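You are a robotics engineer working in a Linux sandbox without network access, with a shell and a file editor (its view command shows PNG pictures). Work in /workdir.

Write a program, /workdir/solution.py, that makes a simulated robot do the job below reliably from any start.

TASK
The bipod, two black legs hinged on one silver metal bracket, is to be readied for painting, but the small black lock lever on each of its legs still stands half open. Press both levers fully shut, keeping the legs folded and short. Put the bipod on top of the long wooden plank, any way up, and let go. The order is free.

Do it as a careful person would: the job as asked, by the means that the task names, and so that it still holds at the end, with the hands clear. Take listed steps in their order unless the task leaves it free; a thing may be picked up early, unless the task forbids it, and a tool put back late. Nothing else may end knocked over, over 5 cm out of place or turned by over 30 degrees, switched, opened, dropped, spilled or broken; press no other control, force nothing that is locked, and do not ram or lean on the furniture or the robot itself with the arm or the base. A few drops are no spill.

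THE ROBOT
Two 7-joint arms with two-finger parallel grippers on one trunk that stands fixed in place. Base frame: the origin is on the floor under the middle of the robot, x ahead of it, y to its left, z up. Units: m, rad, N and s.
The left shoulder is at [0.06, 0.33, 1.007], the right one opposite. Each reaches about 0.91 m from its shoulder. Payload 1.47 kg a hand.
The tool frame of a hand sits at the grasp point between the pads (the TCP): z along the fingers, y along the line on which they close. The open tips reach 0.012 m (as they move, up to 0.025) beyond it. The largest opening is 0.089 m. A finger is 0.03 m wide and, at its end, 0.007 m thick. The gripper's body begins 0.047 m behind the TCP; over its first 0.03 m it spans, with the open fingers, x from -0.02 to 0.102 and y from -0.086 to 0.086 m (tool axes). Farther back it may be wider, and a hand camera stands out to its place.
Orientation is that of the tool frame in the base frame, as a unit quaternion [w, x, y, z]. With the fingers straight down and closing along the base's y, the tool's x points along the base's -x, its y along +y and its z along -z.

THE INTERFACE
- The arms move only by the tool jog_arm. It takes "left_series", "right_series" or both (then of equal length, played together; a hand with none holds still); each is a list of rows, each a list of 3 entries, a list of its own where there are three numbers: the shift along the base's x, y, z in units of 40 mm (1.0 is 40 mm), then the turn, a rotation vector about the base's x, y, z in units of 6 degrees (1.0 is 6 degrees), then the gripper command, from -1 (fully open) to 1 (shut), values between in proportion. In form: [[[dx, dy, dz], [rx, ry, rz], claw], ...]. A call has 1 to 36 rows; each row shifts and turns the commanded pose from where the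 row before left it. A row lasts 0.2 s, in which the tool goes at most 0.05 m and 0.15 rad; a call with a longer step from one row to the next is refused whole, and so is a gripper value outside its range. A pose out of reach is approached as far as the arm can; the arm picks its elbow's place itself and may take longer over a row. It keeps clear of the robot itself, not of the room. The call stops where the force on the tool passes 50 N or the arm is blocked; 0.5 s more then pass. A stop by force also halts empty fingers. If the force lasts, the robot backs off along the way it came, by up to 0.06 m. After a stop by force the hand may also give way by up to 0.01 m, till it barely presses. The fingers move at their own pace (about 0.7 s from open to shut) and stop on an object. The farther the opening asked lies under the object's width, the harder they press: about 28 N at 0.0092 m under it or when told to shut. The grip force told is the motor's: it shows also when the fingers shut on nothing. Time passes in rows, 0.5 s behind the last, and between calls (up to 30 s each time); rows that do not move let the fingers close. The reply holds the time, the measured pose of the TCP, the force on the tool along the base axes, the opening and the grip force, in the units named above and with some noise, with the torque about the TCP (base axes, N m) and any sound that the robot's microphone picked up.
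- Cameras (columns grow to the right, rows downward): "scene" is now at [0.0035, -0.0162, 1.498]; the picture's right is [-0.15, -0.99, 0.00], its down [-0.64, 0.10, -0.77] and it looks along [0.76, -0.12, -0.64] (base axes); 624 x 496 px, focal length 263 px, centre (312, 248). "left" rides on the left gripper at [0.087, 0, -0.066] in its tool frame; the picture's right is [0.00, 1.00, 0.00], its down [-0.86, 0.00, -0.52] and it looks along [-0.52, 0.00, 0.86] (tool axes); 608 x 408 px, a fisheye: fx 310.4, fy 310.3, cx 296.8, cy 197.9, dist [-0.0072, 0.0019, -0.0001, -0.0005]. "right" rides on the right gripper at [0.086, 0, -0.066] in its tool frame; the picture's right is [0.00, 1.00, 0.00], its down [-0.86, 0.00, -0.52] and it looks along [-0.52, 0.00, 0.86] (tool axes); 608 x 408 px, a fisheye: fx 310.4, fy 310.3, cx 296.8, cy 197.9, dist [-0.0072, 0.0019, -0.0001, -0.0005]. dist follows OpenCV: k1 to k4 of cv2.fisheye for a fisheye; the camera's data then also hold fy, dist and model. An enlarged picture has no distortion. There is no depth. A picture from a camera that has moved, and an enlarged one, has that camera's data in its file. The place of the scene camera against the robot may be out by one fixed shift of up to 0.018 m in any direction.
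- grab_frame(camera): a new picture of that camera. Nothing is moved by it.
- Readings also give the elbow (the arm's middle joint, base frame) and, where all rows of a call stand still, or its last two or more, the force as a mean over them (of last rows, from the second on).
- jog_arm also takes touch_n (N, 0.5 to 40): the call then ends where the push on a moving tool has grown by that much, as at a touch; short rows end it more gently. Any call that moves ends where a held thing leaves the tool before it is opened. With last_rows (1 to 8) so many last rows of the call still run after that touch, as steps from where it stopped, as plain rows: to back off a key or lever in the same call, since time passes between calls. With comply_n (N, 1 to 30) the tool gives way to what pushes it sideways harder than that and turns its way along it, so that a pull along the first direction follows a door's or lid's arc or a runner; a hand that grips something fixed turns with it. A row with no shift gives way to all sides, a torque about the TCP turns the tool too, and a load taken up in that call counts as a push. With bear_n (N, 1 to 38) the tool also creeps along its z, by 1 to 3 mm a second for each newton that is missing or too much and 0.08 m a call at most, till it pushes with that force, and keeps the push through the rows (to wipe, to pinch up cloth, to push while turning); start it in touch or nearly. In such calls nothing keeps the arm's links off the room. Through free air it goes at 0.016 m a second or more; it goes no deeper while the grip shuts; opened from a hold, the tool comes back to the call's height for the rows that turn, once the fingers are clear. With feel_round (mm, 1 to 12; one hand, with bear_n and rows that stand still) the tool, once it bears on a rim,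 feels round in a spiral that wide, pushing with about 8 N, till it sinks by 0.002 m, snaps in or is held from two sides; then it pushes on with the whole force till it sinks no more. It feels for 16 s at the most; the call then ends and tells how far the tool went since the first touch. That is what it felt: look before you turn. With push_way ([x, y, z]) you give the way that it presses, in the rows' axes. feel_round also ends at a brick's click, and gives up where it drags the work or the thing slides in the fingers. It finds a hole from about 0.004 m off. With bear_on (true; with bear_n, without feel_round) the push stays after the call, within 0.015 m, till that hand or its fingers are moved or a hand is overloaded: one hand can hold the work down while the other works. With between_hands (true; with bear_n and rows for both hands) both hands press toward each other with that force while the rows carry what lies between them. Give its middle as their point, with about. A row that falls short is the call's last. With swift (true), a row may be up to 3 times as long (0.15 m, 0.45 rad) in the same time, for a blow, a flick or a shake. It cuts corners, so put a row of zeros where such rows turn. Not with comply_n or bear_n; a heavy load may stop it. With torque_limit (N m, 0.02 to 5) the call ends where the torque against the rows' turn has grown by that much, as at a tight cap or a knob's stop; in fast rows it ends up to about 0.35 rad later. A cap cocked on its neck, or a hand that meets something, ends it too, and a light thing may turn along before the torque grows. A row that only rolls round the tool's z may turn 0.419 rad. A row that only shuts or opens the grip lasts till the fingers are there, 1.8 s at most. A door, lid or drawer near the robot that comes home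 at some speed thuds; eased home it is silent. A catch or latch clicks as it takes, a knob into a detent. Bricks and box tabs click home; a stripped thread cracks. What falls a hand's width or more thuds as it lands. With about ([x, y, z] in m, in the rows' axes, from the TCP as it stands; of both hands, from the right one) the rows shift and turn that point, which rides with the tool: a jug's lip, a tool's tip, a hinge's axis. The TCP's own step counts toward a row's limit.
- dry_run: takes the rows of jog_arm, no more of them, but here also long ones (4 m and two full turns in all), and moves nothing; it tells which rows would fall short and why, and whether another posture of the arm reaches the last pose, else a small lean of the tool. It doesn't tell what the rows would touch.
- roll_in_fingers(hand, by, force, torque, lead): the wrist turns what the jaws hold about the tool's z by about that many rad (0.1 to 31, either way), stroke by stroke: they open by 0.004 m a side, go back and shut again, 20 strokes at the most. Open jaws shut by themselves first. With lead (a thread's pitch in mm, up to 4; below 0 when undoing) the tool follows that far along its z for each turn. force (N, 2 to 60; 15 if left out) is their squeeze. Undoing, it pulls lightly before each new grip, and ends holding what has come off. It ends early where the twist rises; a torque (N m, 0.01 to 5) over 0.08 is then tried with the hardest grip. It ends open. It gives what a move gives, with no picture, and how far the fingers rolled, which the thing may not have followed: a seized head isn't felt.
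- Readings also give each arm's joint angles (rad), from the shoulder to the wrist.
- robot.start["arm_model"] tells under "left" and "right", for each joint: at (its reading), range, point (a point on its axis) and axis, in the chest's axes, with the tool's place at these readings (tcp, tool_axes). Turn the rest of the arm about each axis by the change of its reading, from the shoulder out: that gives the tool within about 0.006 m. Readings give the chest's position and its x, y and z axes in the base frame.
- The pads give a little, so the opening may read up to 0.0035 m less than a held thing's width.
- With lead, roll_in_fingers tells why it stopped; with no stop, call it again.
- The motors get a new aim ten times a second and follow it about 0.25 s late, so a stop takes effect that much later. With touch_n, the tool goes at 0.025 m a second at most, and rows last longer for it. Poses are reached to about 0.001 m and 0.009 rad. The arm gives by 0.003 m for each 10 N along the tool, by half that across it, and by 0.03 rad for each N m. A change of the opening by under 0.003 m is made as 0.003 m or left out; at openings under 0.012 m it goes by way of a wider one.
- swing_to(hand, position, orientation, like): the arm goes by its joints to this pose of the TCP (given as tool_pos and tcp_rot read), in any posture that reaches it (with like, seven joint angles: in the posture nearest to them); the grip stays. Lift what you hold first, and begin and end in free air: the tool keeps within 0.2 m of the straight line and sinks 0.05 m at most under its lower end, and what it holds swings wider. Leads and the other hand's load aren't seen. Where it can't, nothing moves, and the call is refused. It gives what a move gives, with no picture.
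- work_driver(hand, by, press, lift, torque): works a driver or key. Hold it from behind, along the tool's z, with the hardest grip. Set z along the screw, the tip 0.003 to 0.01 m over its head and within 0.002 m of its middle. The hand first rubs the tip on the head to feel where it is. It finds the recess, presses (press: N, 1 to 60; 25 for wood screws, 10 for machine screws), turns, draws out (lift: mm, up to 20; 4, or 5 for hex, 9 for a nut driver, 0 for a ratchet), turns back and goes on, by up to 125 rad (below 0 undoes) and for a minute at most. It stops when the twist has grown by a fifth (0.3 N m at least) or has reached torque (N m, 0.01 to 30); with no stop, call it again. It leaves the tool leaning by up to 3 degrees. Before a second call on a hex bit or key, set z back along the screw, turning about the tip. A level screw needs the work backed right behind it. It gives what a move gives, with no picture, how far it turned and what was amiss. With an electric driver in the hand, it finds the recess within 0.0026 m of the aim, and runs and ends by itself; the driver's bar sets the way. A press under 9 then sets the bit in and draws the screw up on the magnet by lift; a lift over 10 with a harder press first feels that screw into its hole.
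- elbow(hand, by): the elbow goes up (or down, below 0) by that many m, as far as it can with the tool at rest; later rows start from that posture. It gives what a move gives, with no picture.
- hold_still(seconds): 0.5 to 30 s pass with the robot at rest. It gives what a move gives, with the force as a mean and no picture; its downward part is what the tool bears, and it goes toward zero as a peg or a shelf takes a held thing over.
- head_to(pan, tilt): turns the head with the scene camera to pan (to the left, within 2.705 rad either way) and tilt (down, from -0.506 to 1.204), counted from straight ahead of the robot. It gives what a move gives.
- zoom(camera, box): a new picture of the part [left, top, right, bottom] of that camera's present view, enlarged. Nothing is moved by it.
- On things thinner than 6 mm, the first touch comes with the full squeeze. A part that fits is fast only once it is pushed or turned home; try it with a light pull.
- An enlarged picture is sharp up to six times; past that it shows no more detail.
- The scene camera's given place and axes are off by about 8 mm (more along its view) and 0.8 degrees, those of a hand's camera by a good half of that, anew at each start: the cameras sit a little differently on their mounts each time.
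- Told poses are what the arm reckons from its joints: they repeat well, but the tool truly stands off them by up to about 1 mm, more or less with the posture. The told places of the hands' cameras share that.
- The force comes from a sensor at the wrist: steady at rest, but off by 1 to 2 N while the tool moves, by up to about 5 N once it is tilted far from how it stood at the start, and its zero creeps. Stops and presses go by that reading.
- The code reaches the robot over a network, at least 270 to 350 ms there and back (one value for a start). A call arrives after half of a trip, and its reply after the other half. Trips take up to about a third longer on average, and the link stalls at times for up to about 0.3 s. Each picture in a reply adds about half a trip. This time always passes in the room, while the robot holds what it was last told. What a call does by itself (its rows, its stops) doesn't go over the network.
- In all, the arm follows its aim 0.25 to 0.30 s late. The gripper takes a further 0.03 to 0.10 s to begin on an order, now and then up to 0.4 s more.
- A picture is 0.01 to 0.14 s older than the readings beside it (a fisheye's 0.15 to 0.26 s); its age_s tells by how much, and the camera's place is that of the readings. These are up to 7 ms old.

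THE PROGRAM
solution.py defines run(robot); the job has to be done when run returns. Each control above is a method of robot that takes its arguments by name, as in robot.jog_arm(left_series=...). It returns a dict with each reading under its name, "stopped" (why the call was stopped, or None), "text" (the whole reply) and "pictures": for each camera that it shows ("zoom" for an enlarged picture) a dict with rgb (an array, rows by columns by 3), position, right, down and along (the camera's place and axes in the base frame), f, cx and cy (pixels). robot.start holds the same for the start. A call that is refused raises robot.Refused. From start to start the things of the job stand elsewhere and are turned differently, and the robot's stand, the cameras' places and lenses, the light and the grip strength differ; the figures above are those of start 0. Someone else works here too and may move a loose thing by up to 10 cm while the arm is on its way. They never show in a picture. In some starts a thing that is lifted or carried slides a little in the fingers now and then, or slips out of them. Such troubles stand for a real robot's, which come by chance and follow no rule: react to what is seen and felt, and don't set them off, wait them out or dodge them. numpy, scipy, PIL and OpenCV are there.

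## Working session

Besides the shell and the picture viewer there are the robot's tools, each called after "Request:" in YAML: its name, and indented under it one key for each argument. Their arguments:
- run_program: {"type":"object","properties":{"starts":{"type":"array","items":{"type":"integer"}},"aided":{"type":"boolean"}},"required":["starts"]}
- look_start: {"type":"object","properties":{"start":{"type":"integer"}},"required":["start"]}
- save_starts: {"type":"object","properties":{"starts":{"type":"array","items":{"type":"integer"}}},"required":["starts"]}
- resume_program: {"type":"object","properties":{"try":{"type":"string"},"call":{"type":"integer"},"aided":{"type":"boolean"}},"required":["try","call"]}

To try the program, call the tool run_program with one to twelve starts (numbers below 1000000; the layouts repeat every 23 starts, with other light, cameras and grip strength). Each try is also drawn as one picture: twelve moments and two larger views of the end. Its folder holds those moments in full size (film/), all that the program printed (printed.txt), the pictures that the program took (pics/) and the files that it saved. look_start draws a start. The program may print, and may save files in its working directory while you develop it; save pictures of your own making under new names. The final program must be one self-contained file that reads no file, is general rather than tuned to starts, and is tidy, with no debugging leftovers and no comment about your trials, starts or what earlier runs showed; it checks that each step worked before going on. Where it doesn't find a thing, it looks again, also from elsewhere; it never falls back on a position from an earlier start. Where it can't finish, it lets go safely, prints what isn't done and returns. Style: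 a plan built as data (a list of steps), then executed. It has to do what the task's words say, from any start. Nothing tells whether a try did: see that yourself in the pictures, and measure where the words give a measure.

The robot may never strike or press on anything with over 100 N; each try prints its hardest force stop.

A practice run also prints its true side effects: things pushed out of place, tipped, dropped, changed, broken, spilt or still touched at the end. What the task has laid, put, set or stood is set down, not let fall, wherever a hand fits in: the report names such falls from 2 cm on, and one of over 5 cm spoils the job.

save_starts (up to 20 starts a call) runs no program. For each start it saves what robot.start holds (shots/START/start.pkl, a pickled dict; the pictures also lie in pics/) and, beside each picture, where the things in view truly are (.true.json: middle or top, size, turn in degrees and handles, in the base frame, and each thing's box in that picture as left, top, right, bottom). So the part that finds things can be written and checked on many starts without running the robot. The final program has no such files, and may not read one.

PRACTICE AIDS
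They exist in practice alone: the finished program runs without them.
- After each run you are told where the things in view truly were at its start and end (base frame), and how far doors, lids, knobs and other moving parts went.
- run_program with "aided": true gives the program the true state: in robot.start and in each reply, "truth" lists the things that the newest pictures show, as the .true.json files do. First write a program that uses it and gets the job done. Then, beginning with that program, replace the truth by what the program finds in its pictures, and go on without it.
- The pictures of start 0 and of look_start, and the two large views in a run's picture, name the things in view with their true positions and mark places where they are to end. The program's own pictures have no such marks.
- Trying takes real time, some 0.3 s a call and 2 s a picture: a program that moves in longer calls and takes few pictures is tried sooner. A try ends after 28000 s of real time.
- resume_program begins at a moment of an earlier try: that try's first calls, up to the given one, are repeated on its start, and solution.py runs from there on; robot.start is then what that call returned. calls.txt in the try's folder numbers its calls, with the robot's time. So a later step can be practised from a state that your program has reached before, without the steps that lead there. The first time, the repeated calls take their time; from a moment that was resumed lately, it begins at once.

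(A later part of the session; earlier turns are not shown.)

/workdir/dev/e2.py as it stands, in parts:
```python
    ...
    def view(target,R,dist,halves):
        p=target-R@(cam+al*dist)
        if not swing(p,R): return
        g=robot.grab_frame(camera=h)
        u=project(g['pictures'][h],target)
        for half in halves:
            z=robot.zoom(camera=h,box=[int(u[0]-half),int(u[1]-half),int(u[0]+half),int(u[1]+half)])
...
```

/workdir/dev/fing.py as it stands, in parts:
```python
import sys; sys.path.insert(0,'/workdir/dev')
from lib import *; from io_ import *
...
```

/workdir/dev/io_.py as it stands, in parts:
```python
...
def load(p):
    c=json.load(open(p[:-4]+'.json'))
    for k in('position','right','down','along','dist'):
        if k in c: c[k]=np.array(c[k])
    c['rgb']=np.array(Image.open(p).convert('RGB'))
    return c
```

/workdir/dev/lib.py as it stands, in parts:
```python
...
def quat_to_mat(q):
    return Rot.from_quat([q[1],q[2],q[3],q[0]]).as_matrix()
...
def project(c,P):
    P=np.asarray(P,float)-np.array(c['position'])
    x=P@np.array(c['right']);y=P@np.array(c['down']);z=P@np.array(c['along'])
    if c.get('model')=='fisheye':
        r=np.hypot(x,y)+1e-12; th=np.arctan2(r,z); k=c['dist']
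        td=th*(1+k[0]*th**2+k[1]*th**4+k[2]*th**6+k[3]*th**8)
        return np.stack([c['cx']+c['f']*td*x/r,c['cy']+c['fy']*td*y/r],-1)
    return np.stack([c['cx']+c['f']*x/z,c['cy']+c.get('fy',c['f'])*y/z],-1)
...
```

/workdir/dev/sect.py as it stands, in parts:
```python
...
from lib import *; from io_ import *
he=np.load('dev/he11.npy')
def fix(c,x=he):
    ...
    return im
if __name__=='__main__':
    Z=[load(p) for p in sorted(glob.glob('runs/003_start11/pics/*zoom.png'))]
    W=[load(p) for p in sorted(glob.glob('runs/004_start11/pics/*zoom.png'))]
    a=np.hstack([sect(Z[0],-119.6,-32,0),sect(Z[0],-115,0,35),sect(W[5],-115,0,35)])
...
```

View /workdir/pics/a.png

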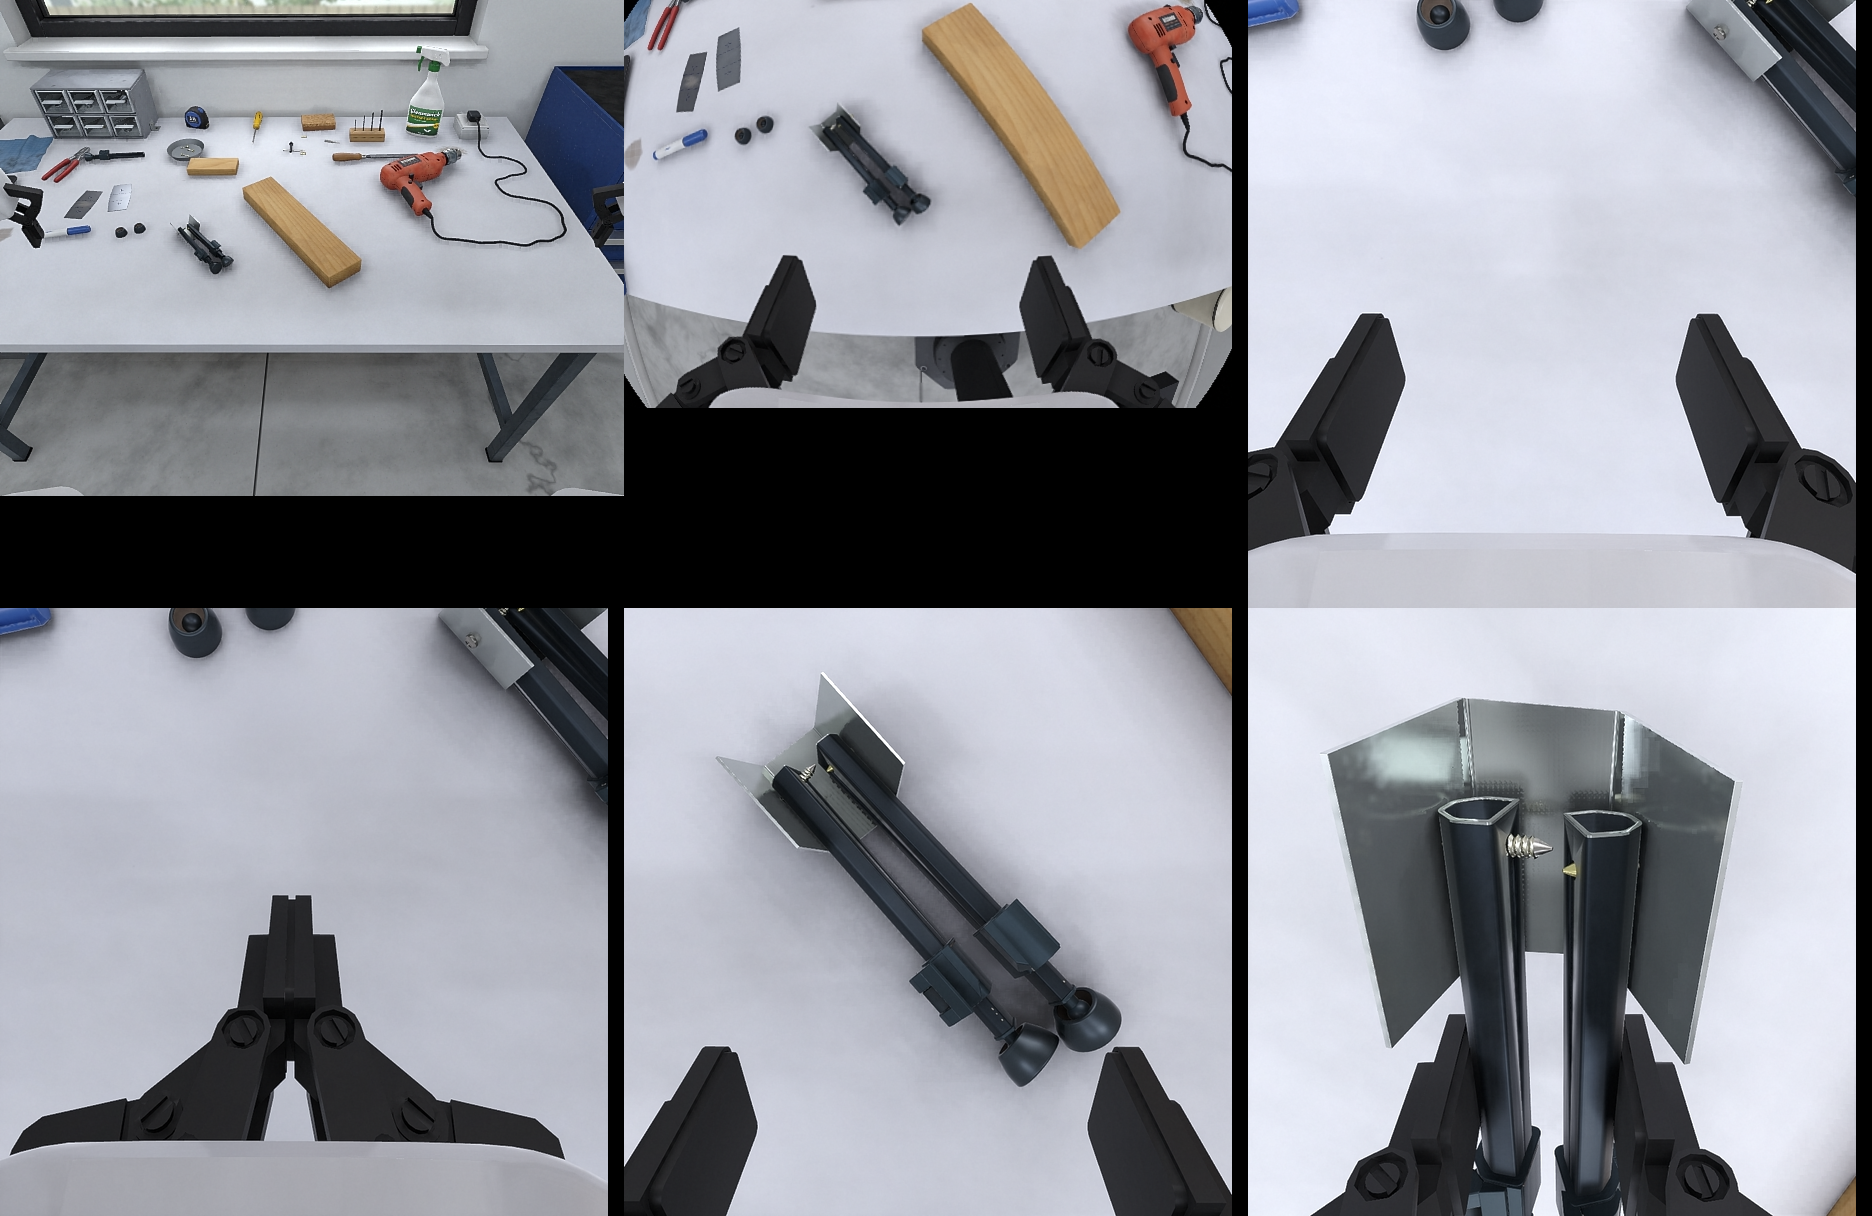

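View /workdir/pics/b.png

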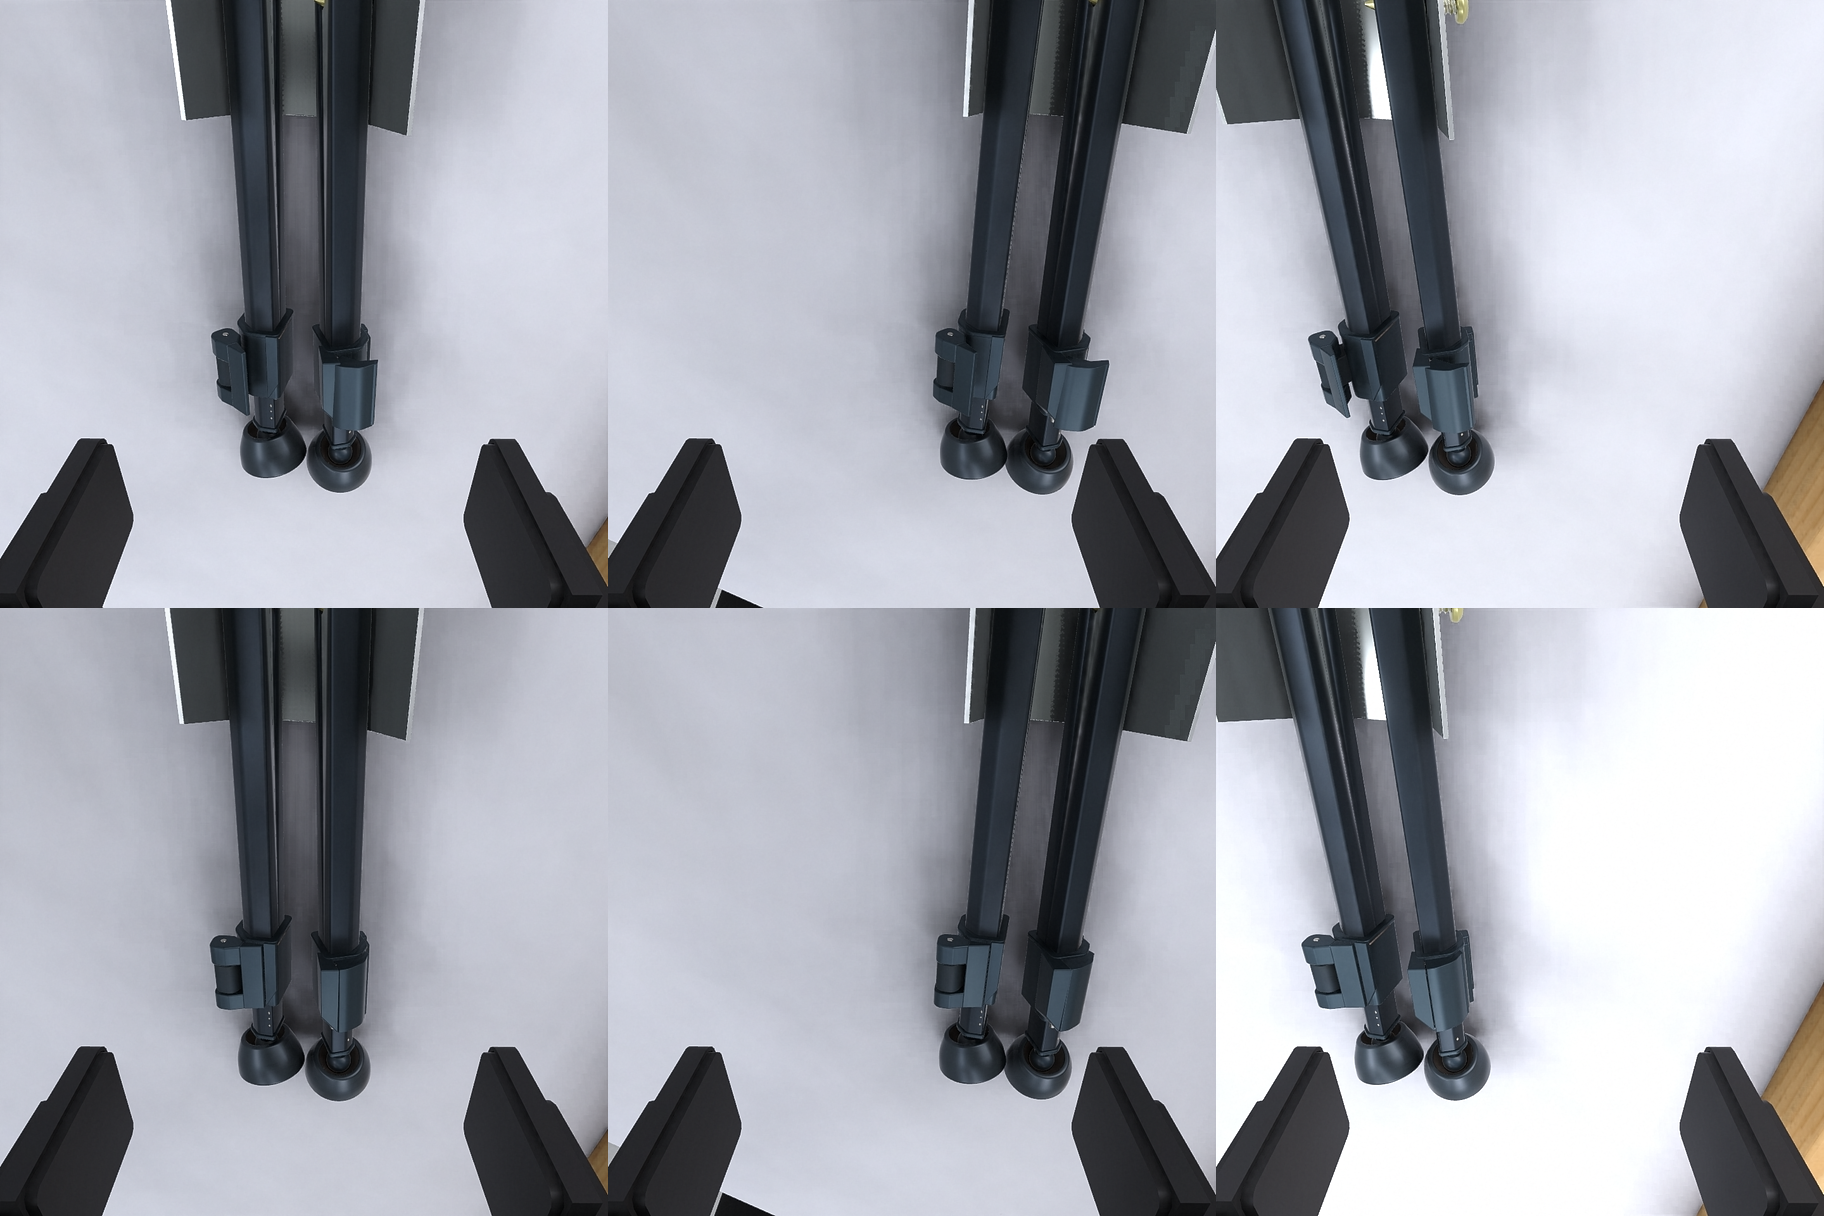

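```bash
cd /workdir; cat > dev/vis.py <<'E'
import numpy as np, cv2
from scipy.spatial.transform import Rotation

def frame(place=(0, 0, 0), turn=(0, 0, 0)):
    pose = np.eye(4)
    pose[:3, :3] = Rotation.from_rotvec(turn).as_matrix()
    pose[:3, 3] = place
    return pose

def apply(pose, points):
    return np.asarray(points, float) @ pose[:3, :3].T + pose[:3, 3]

class View:
    def __init__(self, picture, correction=np.eye(4)):
        self.picture = picture
        self.position = apply(correction, picture["position"])
        self.axes = np.array([picture[k] for k in ("right", "down", "along")]) @ correction[:3, :3].T
        rgb = cv2.GaussianBlur(picture["rgb"].astype(np.float32), (0, 0), 0.8)
        self.shape = rgb.shape[:2]
        red = rgb[..., 0]
        self.black = np.clip((0.7 - red / np.percentile(red, 80)) / 0.55, 0, 1)

    def project(self, points):
        x, y, z = np.moveaxis((points - self.position) @ self.axes.T, -1, 0)
        lens = self.picture
        if lens.get("model") == "fisheye":
            radius = np.hypot(x, y) + 1e-12
            angle = np.arctan2(radius, z)
            scale = angle * np.polyval([*lens["dist"][::-1], 1], angle ** 2) / radius
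        else:
            scale = 1 / np.maximum(z, 1e-3)
        return np.stack([lens["cx"] + lens["f"] * x * scale,
                         lens["cy"] + lens.get("fy", lens["f"]) * y * scale], -1)

def sample(image, pixels):
    pixels = pixels.astype(np.float32)
    return cv2.remap(image, pixels[..., 0], pixels[..., 1], cv2.INTER_LINEAR, borderValue=np.nan)

def paint(shape, clouds):
    mask = np.zeros(shape, np.uint8)
    for cloud in clouds:
        hull = cv2.convexHull(np.round(np.clip(cloud, -2e4, 2e4) * 16).astype(np.int32))
        cv2.fillConvexPoly(mask, hull, 1, shift=4)
    return mask

def outline_idx(view, parts, covers, pose, spacing=5):
    clouds=[view.project(apply(pose,p)) for p in parts]
    mask=paint(view.shape,clouds+[view.project(apply(pose,p)) for p in covers]).astype(np.float32)
    A=[];Bi=[];Tt=[];N=[];K=[];off=0
    for k,(p,uv) in enumerate(zip(parts,clouds)):
        ring=cv2.convexHull(uv.astype(np.float32),returnPoints=False).ravel()
        for a,b in zip(ring,np.roll(ring,-1)):
            d=uv[b]-uv[a]; L=np.hypot(*d); n=int(min(L/spacing+0.5,200))
            if n<1: continue
            nm=np.array([d[1],-d[0]])/L
            if nm@(uv[a]-uv.mean(0))<0: nm=-nm
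            for t in (np.arange(n)+.5)/n: A.append(a+off);Bi.append(b+off);Tt.append(t);N.append(nm);K.append(k)
        off+=len(p)
    A,Bi,Tt,N,K=map(np.array,(A,Bi,Tt,N,K))
    V=np.vstack(parts); P=V[A]*(1-Tt[:,None])+V[Bi]*Tt[:,None]
    uv=view.project(apply(pose,P))
    ok=sample(mask,uv[:,None]+N[:,None]*np.array([2.5,5])[:,None]).sum(1)<0.3
    return A[ok],Bi[ok],Tt[ok],N[ok],K[ok],uv[ok]

def edges(image,uv,N,radius):
    s=np.arange(-radius-1,radius+2)
    prof=sample(image,uv[:,None]+N[:,None]*s[:,None])
    g=np.nan_to_num(prof[:,:-2]-prof[:,2:]); s=s[1:-1]
    best=np.clip(np.argmax(g*np.exp(-0.5*(s/radius)**2),1),1,len(s)-2); i=np.arange(len(g))
    a,b,c=g[i,best-1],g[i,best],g[i,best+1]
    return s[best]+np.clip(0.5*(a-c)/np.minimum(a-2*b+c,-1e-6),-1,1),b
E
cat > dev/mfit.py <<'E'
import sys; sys.path.insert(0,'/workdir/dev')
from vis import *; from io_ import *
from lib import quat_to_mat
import pickle,re
np.set_printoptions(precision=1,suppress=True,linewidth=170)
P0={
'tube':[(-7.3,-5),(-3.8,8.5),(3.5,7.8),(6.5,2.8),(4,-7.5),(-2,-9)],
'collar':[(-10.5,-6),(-6.3,11.3),(4,9.8),(7.8,3.3),(5,-8.5),(-2.5,-10)],
'inner':[(-6,-4),(-3.5,7),(2,6.3),(4.5,2.3),(2.5,-6)],
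'tube_s':[5,-94],'collar_s':[-94,-122],'inner_s':[-122,-140],
'Lo':[4.1,11.8,15,1.4,-2],'Ro':[-0.6,-11.7,15,-2.3,1.4],
'Llev':[(-7.7,10.3),(-1.6,6.3),(3.5,3),(4.7,0),(3.4,-2.7),(0,-4.2),(-4.4,-0.3)],'Llev_s':[-90.4,-116.5],'Lpiv':[24.5,22],
'RlevA':[(0,0),(1,3.2),(-2,5.2),(-6.5,6),(-8,2.3),(-2,-1)],'RlevB':[(-6.5,6),(-9,5.6),(-12.3,4.3),(-13,2),(-8,2.3)],'Rlev_s':[-94.5,-119.8],'Rpiv':[-12,30],
'Rfin':[(-7.5,23.5),(-7.5,35),(-11,33.5),(-11,26)],'Rfin_s':[-95,-118],
'Rcatch':[(-24.7,17.5),(-23,19),(-21,10),(-23,10)],'Rcatch_s':[-95,-119],
'Lfin':[(6.8,26.5),(11,24),(11,22),(7,22)],'Lfin_s':[-91,-114],
}
keys=list(P0); sizes=[np.size(P0[k]) for k in keys]; x0=np.concatenate([np.ravel(P0[k]) for k in keys]).astype(float)
def unpack(x):
    o=0;D={}
    for k,n in zip(keys,sizes): D[k]=x[o:o+n].reshape(np.shape(P0[k])); o+=n
    return D
def prism(s,poly): return np.array([(x,y,z) for x in s for y,z in poly])
def rot(poly,a): c,s=np.cos(a),np.sin(a); return np.array(poly)@np.array([[c,s],[-s,c]])
def build(x,shut):
    D=unpack(x); parts=[]
    for side,o in((1,D['Lo']),(-1,D['Ro'])):
        for n in('tube','collar','inner'):
            p=prism(D[n+'_s'],D[n]); p[:,1]*=side
            p[:,1:]-=p[:,:1]*o[3:]/100; parts.append(p+o[:3])
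    a=np.radians(45)*shut
    parts.append(prism(D['Llev_s'],rot(D['Llev'],a)+D['Lpiv']))
    for n in 'AB': parts.append(prism(D['Rlev_s'],rot(D['Rlev'+n],a)+D['Rpiv']))
    for n in('Rfin','Rcatch','Lfin'): parts.append(prism(D[n+'_s'],D[n]))
    return [p/1000 for p in parts]
def ball(c,r):
    g=np.array([(x,y,z) for x in(-1,0,1) for y in(-1,0,1) for z in(-1,0,1) if x or y or z],float)
    return (np.array(c)+r*g/np.linalg.norm(g,axis=1)[:,None])/1000
COV=[prism([-31,20],[(-16,0),(16,0),(27,40),(-26,40)])/1000,ball((-149.6,13.3,13),19),ball((-153.8,-15.3,15),19)]
Z3=[load(p) for p in sorted(glob.glob('runs/003_start11/pics/*zoom.png'))]
Z5=[load(p) for p in sorted(glob.glob('runs/005_start11/pics/*zoom.png'))]
data=[(c,0) for c in Z3[1:]]+[(c,0) for c in Z5[3:7]]+[(c,1) for c in Z5[7:16]]
views=[View(c) for c,_ in data]
def camfix(v,c,he):
    A=np.array([c['right'],c['down'],c['along']]).T
    v.position=c['position']+A@he[:3]/1000; v.axes=(A@Rotation.from_rotvec(he[3:6]/200).as_matrix()).T
POSE=frame((0.734,0.314,0.8),(0,0,np.radians(42)))
nm=len(x0); nv=len(data)
x=np.r_[x0,np.load('dev/he11.npy')*np.array([1000]*3+[200]*3),np.zeros(3),np.zeros(3*nv)]
xp=np.r_[x0,np.zeros(9+3*nv)]
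sig=np.r_[np.full(nm,0.6),np.full(3,4),np.full(3,2),np.full(3,1.),np.full(3*nv,0.4)]
def pose(x,i):
    e=x[nm+6:nm+9]*data[i][1]; d=x[nm+9+3*i:nm+12+3*i]
    return POSE@frame(np.r_[e[:2],0]/1000+d/1000,(0,0,e[2]/100))
if __name__=='__main__':
  for it,radius in enumerate((8,6,4,3,3,3)):
    obs=[]
    for i,(v,(c,shut)) in enumerate(zip(views,data)):
        camfix(v,c,x[nm:nm+6])
        A,B,T,N,K,uv=outline_idx(v,build(x[:nm],shut),COV,pose(x,i),3)
        g,st=edges(v.black,uv,N,radius); ok=st>0.08
        obs.append((A[ok],B[ok],T[ok],N[ok],(uv+N*g[:,None])[ok]))
    def res(x):
        r=[];V=[np.vstack(build(x[:nm],s)) for s in(0,1)]
        for i,(v,(c,shut),(A,B,T,N,tg)) in enumerate(zip(views,data,obs)):
            camfix(v,c,x[nm:nm+6]); W=V[shut]
            r.append(((v.project(apply(pose(x,i),W[A]*(1-T[:,None])+W[B]*T[:,None]))-tg)*N).sum(1))
        return np.concatenate(r)
    r=res(x); J=np.array([(res(x+1e-2*e)-r)/1e-2 for e in np.eye(len(x))]).T
    d=np.zeros(len(x))
    for _ in range(5):
        w=1/(1+((r+J@d)/(radius/4))**2)/4
        d=np.linalg.solve((J.T*w)@J+np.diag(1/sig**2),-(J.T*w)@r-(x-xp)/sig**2)
    x=x+d; print(it,len(r),np.median(np.abs(r)).round(2),np.mean(np.abs(r)<1.5).round(2),x[nm:nm+9])
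  for k,v in unpack(x[:nm]).items(): print(k,np.round(v,1).tolist())
  np.save('dev/mfit.npy',x)
  ims=[]
  for i in (0,2,4,5,8,13,14,15,17,18,20,22):
    v=views[i];c,shut=data[i];camfix(v,c,x[nm:nm+6])
    A,B,T,N,K,uv=outline_idx(v,build(x[:nm],shut),COV,pose(x,i),2)
    u0=v.project(apply(pose(x,i),[-0.105,0,0.02])).astype(int); u0=np.clip(u0,110,498)
    im=cv2.resize(c['rgb'][u0[1]-110:u0[1]+110,u0[0]-110:u0[0]+110],None,fx=2,fy=2,interpolation=cv2.INTER_CUBIC)
    for u in uv: cv2.circle(im,tuple(np.round((u-u0+110)*2+0.5).astype(int)),1,(255,0,0),-1)
    ims.append(im)
  Image.fromarray(np.vstack([np.hstack(ims[i:i+4]) for i in(0,4,8)])).save('pics/a.png')
E
time python3 dev/mfit.py
```

```text
0 8127 2.43 0.31 [ 2.2 -1.3 -6.7 -0.9 -1.2  0.3  0.5  0.4 -0.3]
1 8527 0.36 0.88 [ 2.2 -0.4 -7.7 -0.1 -1.1  0.5  0.5  0.5 -0.2]
2 8464 0.28 0.94 [ 2.2 -0.5 -7.6 -0.2 -1.1  0.4  0.5  0.5 -0.2]
3 8451 0.26 0.94 [ 2.1 -0.7 -7.6 -0.4 -1.1  0.4  0.6  0.4 -0.2]
4 8442 0.24 0.94 [ 2.1 -0.8 -7.5 -0.4 -1.1  0.4  0.6  0.5 -0.2]
5 8437 0.23 0.94 [ 2.1 -0.8 -7.5 -0.5 -1.1  0.4  0.6  0.4 -0.2]
tube [[-7.2, -5.4], [-4.4, 8.3], [3.7, 6.6], [6.0, 1.6], [2.4, -6.5], [-2.3, -8.4]]
collar [[-9.9, -5.8], [-6.0, 11.2], [4.4, 10.0], [8.7, 3.3], [5.6, -7.3], [-2.6, -10.0]]
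inner [[-6.0, -4.2], [-3.6, 7.0], [2.5, 6.2], [4.9, 1.9], [2.0, -5.2]]
tube_s [5.0, -94.0]
collar_s [-94.4, -121.5]
inner_s [-122.0, -140.0]
Lo [4.2, 11.8, 15.2, 1.2, -1.9]
Ro [-0.6, -12.0, 15.0, -2.4, 1.1]
Llev [[-7.1, 11.2], [-1.6, 6.3], [3.3, 2.9], [4.7, -0.2], [3.6, -2.4], [-0.3, -4.5], [-4.3, -0.4]]
Llev_s [-91.5, -117.0]
Lpiv [24.9, 22.5]
RlevA [[0.1, -0.0], [1.1, 3.3], [-1.9, 5.4], [-6.8, 6.1], [-8.0, 2.5], [-2.0, -1.0]]
RlevB [[-6.5, 6.0], [-8.9, 5.4], [-12.6, 4.0], [-13.0, 2.0], [-8.0, 2.5]]
Rlev_s [-95.6, -121.0]
Rpiv [-12.2, 30.1]
Rfin [[-7.4, 23.5], [-7.3, 35.0], [-11.0, 33.5], [-11.0, 26.0]]
Rfin_s [-94.9, -118.0]
Rcatch [[-24.9, 16.7], [-23.1, 19.1], [-20.9, 9.8], [-23.7, 9.0]]
Rcatch_s [-95.8, -120.0]
Lfin [[7.5, 25.9], [11.0, 24.0], [11.0, 22.0], [6.7, 22.1]]
Lfin_s [-90.8, -114.0]
real	0m4.718s
user	0m5.555s
sys	0m0.108s
```

View /workdir/pics/a.png

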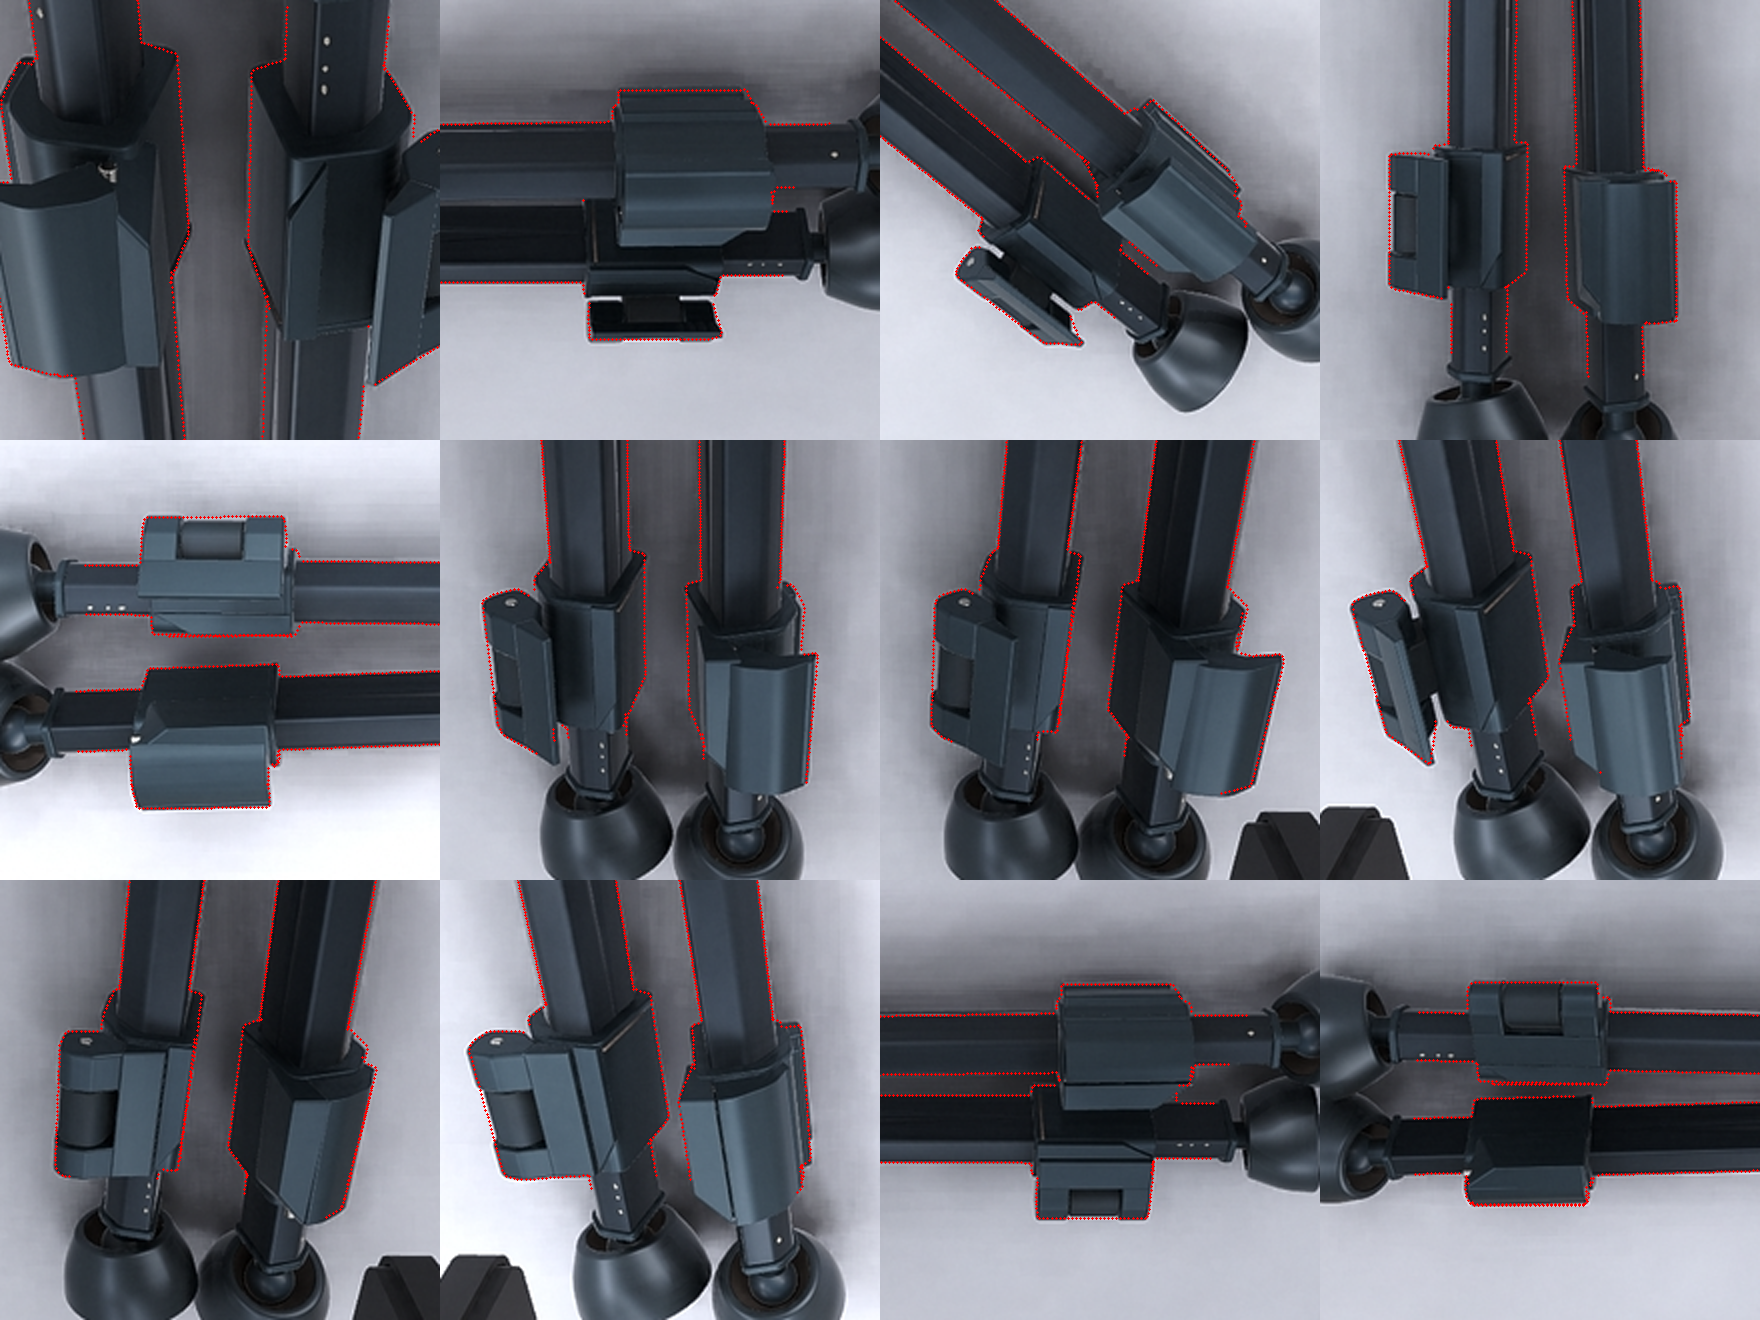

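```bash
cd /workdir; python3 - <<'E'
import re
s=open('dev/mfit.py').read()
s=s.replace("enumerate((8,6,4,3,3,3)):\n    obs=[]","enumerate((8,6,4,3,3,3,3,3,3,3)):\n    if it in(4,7): xp[:nm]=x[:nm]\n    obs=[]")
open('dev/mfit.py','w').write(s)
E
python3 dev/mfit.py
cat > dev/ffit.py <<'E'
import sys; sys.path.insert(0,'/workdir/dev')
from mfit import *
x=np.load('dev/mfit.npy'); he=x[nm:nm+6]
snaps=[eval('('+re.match(r'  snap (\[.*?\]) (\[.*?\]) (\S+)',l).expand(r'\1,\2,\3')+')') for l in open('runs/005_start11/printed.txt') if l.startswith('  snap')]
ims=[]
for k in (0,1,3,17):
    c=Z5[k+1]; p,q,w=snaps[k]; v=View(c); camfix(v,c,he); R=quat_to_mat(q)
    print(w,R.T@(v.position-p)*1000,R.T@(c['position']-p)*1000)
    s=10
    Y,Zz=np.meshgrid(w*500+np.arange(-20*s,20*s)/s,np.arange(30*s,-25*s,-1)/s)
    row=[]
    for sg in (1,-1):
        u=v.project(p+np.stack([np.full_like(Y,15),Y*sg,Zz],-1)@R.T/1000).astype(np.float32)
        im=cv2.remap(c['rgb'],u[...,0],u[...,1],cv2.INTER_CUBIC); im=(255*(im/255.)**0.5).astype(np.uint8).copy()
        for y in range(-20,20,5): cv2.line(im,((y+20)*s,0),((y+20)*s,9999),(255,80,80)); cv2.putText(im,str(y),((y+20)*s+2,12),0,0.4,(0,0,255))
        for z in range(-25,30,5): cv2.line(im,(0,(30-z)*s),(9999,(30-z)*s),(255,80,80)); cv2.putText(im,str(z),(2,(30-z)*s-2),0,0.4,(0,0,255))
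        row.append(im)
    ims.append(np.vstack(row))
Image.fromarray(np.hstack(ims)).save('pics/a.png')
E
python3 dev/ffit.py
```

```text
0 8127 2.43 0.31 [ 2.2 -1.3 -6.7 -0.9 -1.2  0.3  0.5  0.4 -0.3]
1 8527 0.36 0.88 [ 2.2 -0.4 -7.7 -0.1 -1.1  0.5  0.5  0.5 -0.2]
2 8464 0.28 0.94 [ 2.2 -0.5 -7.6 -0.2 -1.1  0.4  0.5  0.5 -0.2]
3 8451 0.26 0.94 [ 2.1 -0.7 -7.6 -0.4 -1.1  0.4  0.6  0.4 -0.2]
4 8442 0.24 0.94 [ 2.2 -0.7 -8.1 -0.4 -1.1  0.4  0.7  0.5 -0.2]
5 8424 0.22 0.94 [ 2.2 -0.7 -8.  -0.4 -1.1  0.4  0.7  0.5 -0.2]
6 8428 0.22 0.94 [ 2.2 -0.8 -8.  -0.4 -1.1  0.4  0.7  0.5 -0.2]
7 8424 0.22 0.94 [ 2.2 -0.8 -8.3 -0.4 -1.2  0.4  0.7  0.5 -0.2]
8 8392 0.21 0.94 [ 2.2 -0.8 -8.3 -0.4 -1.2  0.5  0.7  0.5 -0.2]
9 8396 0.21 0.94 [ 2.2 -0.8 -8.2 -0.4 -1.2  0.5  0.7  0.5 -0.2]
tube [[-7.4, -5.5], [-4.5, 8.1], [3.7, 6.5], [5.9, 1.4], [2.7, -5.7], [-2.3, -8.4]]
collar [[-10.0, -5.9], [-6.1, 11.4], [4.7, 9.9], [8.7, 3.4], [6.3, -6.5], [-2.8, -10.3]]
inner [[-6.2, -4.3], [-3.7, 7.0], [2.9, 5.6], [4.8, 1.6], [2.1, -4.8]]
tube_s [5.0, -94.0]
collar_s [-94.5, -121.6]
inner_s [-122.0, -140.0]
Lo [4.1, 12.0, 15.2, 1.2, -2.1]
Ro [-0.7, -12.3, 15.1, -2.4, 1.0]
Llev [[-7.0, 11.4], [-1.6, 6.3], [3.4, 2.9], [4.8, -0.2], [3.8, -2.3], [-0.6, -4.7], [-4.2, -0.6]]
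Llev_s [-91.7, -117.3]
Lpiv [25.0, 22.4]
RlevA [[-0.0, 0.0], [1.2, 3.5], [-1.9, 5.7], [-7.1, 6.0], [-8.0, 2.7], [-1.9, -0.9]]
RlevB [[-6.5, 6.0], [-8.8, 5.4], [-12.7, 3.9], [-13.0, 1.9], [-8.0, 2.6]]
Rlev_s [-95.8, -121.4]
Rpiv [-12.3, 30.1]
Rfin [[-7.3, 23.5], [-7.3, 34.9], [-10.9, 33.4], [-11.0, 26.0]]
Rfin_s [-95.1, -118.1]
Rcatch [[-25.1, 16.1], [-23.5, 19.3], [-20.8, 9.5], [-23.5, 7.9]]
Rcatch_s [-96.2, -120.7]
Lfin [[7.7, 25.8], [11.0, 24.0], [11.0, 22.0], [6.6, 22.1]]
Lfin_s [-91.0, -113.9]
0.0887 [ 91.5   2.8 -72.9] [ 86.6   0.6 -66.3]
0.0 [ 91.2   2.8 -72.7] [ 86.3   0.6 -66. ]
0.0887 [ 91.4   2.1 -71.8] [ 86.5  -0.1 -65.1]
0.0368 [ 91.2   3.3 -72.9] [ 86.3   1.  -66.2]
```

View /workdir/pics/a.png

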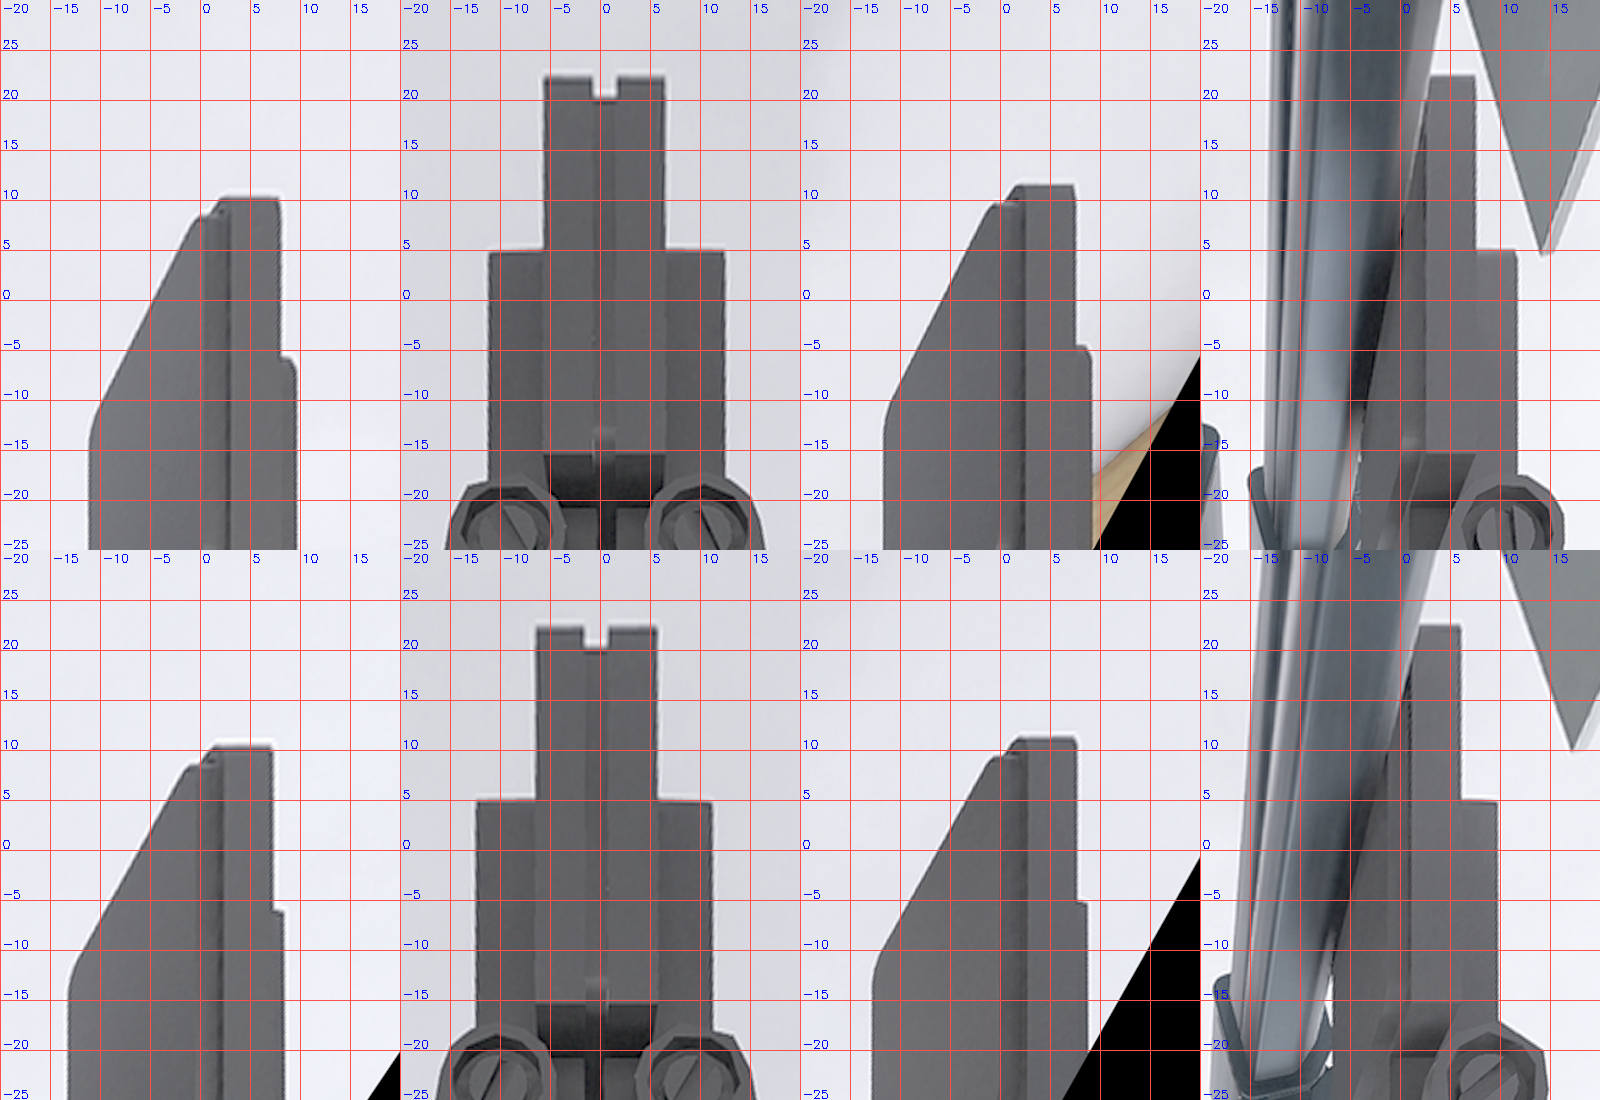

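```bash
cd /workdir; cat > dev/ffit2.py <<'E'
import sys; sys.path.insert(0,'/workdir/dev')
from mfit import *
from scipy.optimize import least_squares
x=np.load('dev/mfit.npy'); he=x[nm:nm+6]
snaps=[eval('('+re.match(r'  snap (\[.*?\]) (\[.*?\]) (\S+)',l).expand(r'\1,\2,\3')+')') for l in open('runs/005_start11/printed.txt') if l.startswith('  snap')]
W=[load(p) for p in sorted(glob.glob('runs/004_start11/pics/*zoom.png'))]
print('zoom axes', [np.round(W[i]['along'],4).tolist() for i in (0,4)])
# per-view offsets against camera-in-tool differences
for i in range(12,nv):
    c=data[i][0]; k=[j for j in range(len(Z5)) if Z5[j] is c][0]; p,q,w=snaps[k-1]; R=quat_to_mat(q)
    dd=c['position']-(p+R@np.array([0.0865,0,-0.066]))
    print(POSE[:3,:3].T@dd*1000, x[nm+9+3*i:nm+12+3*i])
def box(x,y,z): return np.array([(a,b,c) for a in x for b in y for c in z])/1000
def fingers(f):
    a,t,zt,b,p0,zp,c,r,zr=f[:9]
    one=[box((-a,a),(46.5,t),(-25,zt)),box((-b,b),(p0,46.5),(-25,zp)),box((-c,c),(46.5,r),(-25,zr))]
    return one+[p*[1,-1,1] for p in one]
cov=[box((-20,20),(s*42,s*90),(-60,-24)) for s in(1,-1)]
f0=np.array([15,52,11,14,45,10,9,57,-3,0.]); f=f0.copy()
c=Z5[1]; p,q,w=snaps[0]; T=np.eye(4); T[:3,:3]=quat_to_mat(q); T[:3,3]=p
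v=View(c); camfix(v,c,he)
pose=lambda f:T@frame((0,f[9]/1000,0))
for radius in (10,6,4,3,3):
    A,B,Tt,N,K,uv=outline_idx(v,fingers(f),cov,pose(f),2); g,st=edges(v.black,uv,N,radius); tg=uv+N*g[:,None]
    def res(f):
        V=np.vstack(fingers(f)); return np.r_[((v.project(apply(pose(f),V[A]*(1-Tt[:,None])+V[B]*Tt[:,None]))-tg)*N).sum(1),(f-f0)/np.array([.3,1,1,1,1,1,1,1,1,1])]
    s=least_squares(res,f,loss='cauchy',f_scale=radius/3); f=s.x; print(f,np.median(np.abs(s.fun)))
im=cv2.resize(c['rgb'][290:540],None,fx=3,fy=3,interpolation=cv2.INTER_CUBIC)
for u in uv: cv2.circle(im,tuple(np.round((u-[0,290])*3+1).astype(int)),1,(255,0,0),-1)
Image.fromarray(im).save('pics/a.png')
E
python3 dev/ffit2.py
```

```text
zoom axes [[0.3813, 0.3454, -0.8575], [0.3826, 0.3502, -0.8549]]
[-0.5 -0.2 -0.3] [-0.1 -0.   0.1]
[ 0.   0.1 -0.9] [ 0.2 -0.4  0.3]
[-0.6 -0.5 -0.7] [-0.3  0.1 -0.4]
[-0.8 -0.5 -0.7] [ 0.  -0.1 -0.4]
[-0.5 -0.4 -0.4] [ 0.3 -0.2  0.4]
[-0.4 -0.5 -0.7] [-0.2  0.1 -0.4]
[-0.5  0.   0.4] [ 0.1  0.  -0.3]
[-1.3 -1.5 -0.6] [-0.1 -0.4  0.2]
[-0.4 -0.5 -0.2] [-0.1  0.  -0.2]
[-0.6 -0.6 -0.3] [-0.1  0.3  0. ]
[ 0.  -0.3 -0.6] [ 0.1  0.  -0.1]
[ 0.  -0.1 -0.7] [ 0.1  0.2 -0. ]
[-0.2 -0.4 -0.6] [0.1 0.  0.1]
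[14.8 52.1 10.5 14.  44.4 10.1  9.2 57.4 -1.3  0.4] 0.14109144659630374
[14.3 52.4 11.  13.9 44.3 10.   9.1 57.4 -1.   0.4] 0.10282858012578977
[14.2 52.5 11.2 13.7 44.2  9.9  8.9 57.5 -0.7  0.4] 0.09438692210042554
[14.1 52.5 11.2 13.7 44.2  9.8  8.8 57.6 -0.6  0.4] 0.09190836886867693
[14.1 52.5 11.3 13.7 44.2  9.8  8.8 57.6 -0.6  0.4] 0.08922307778213437
```

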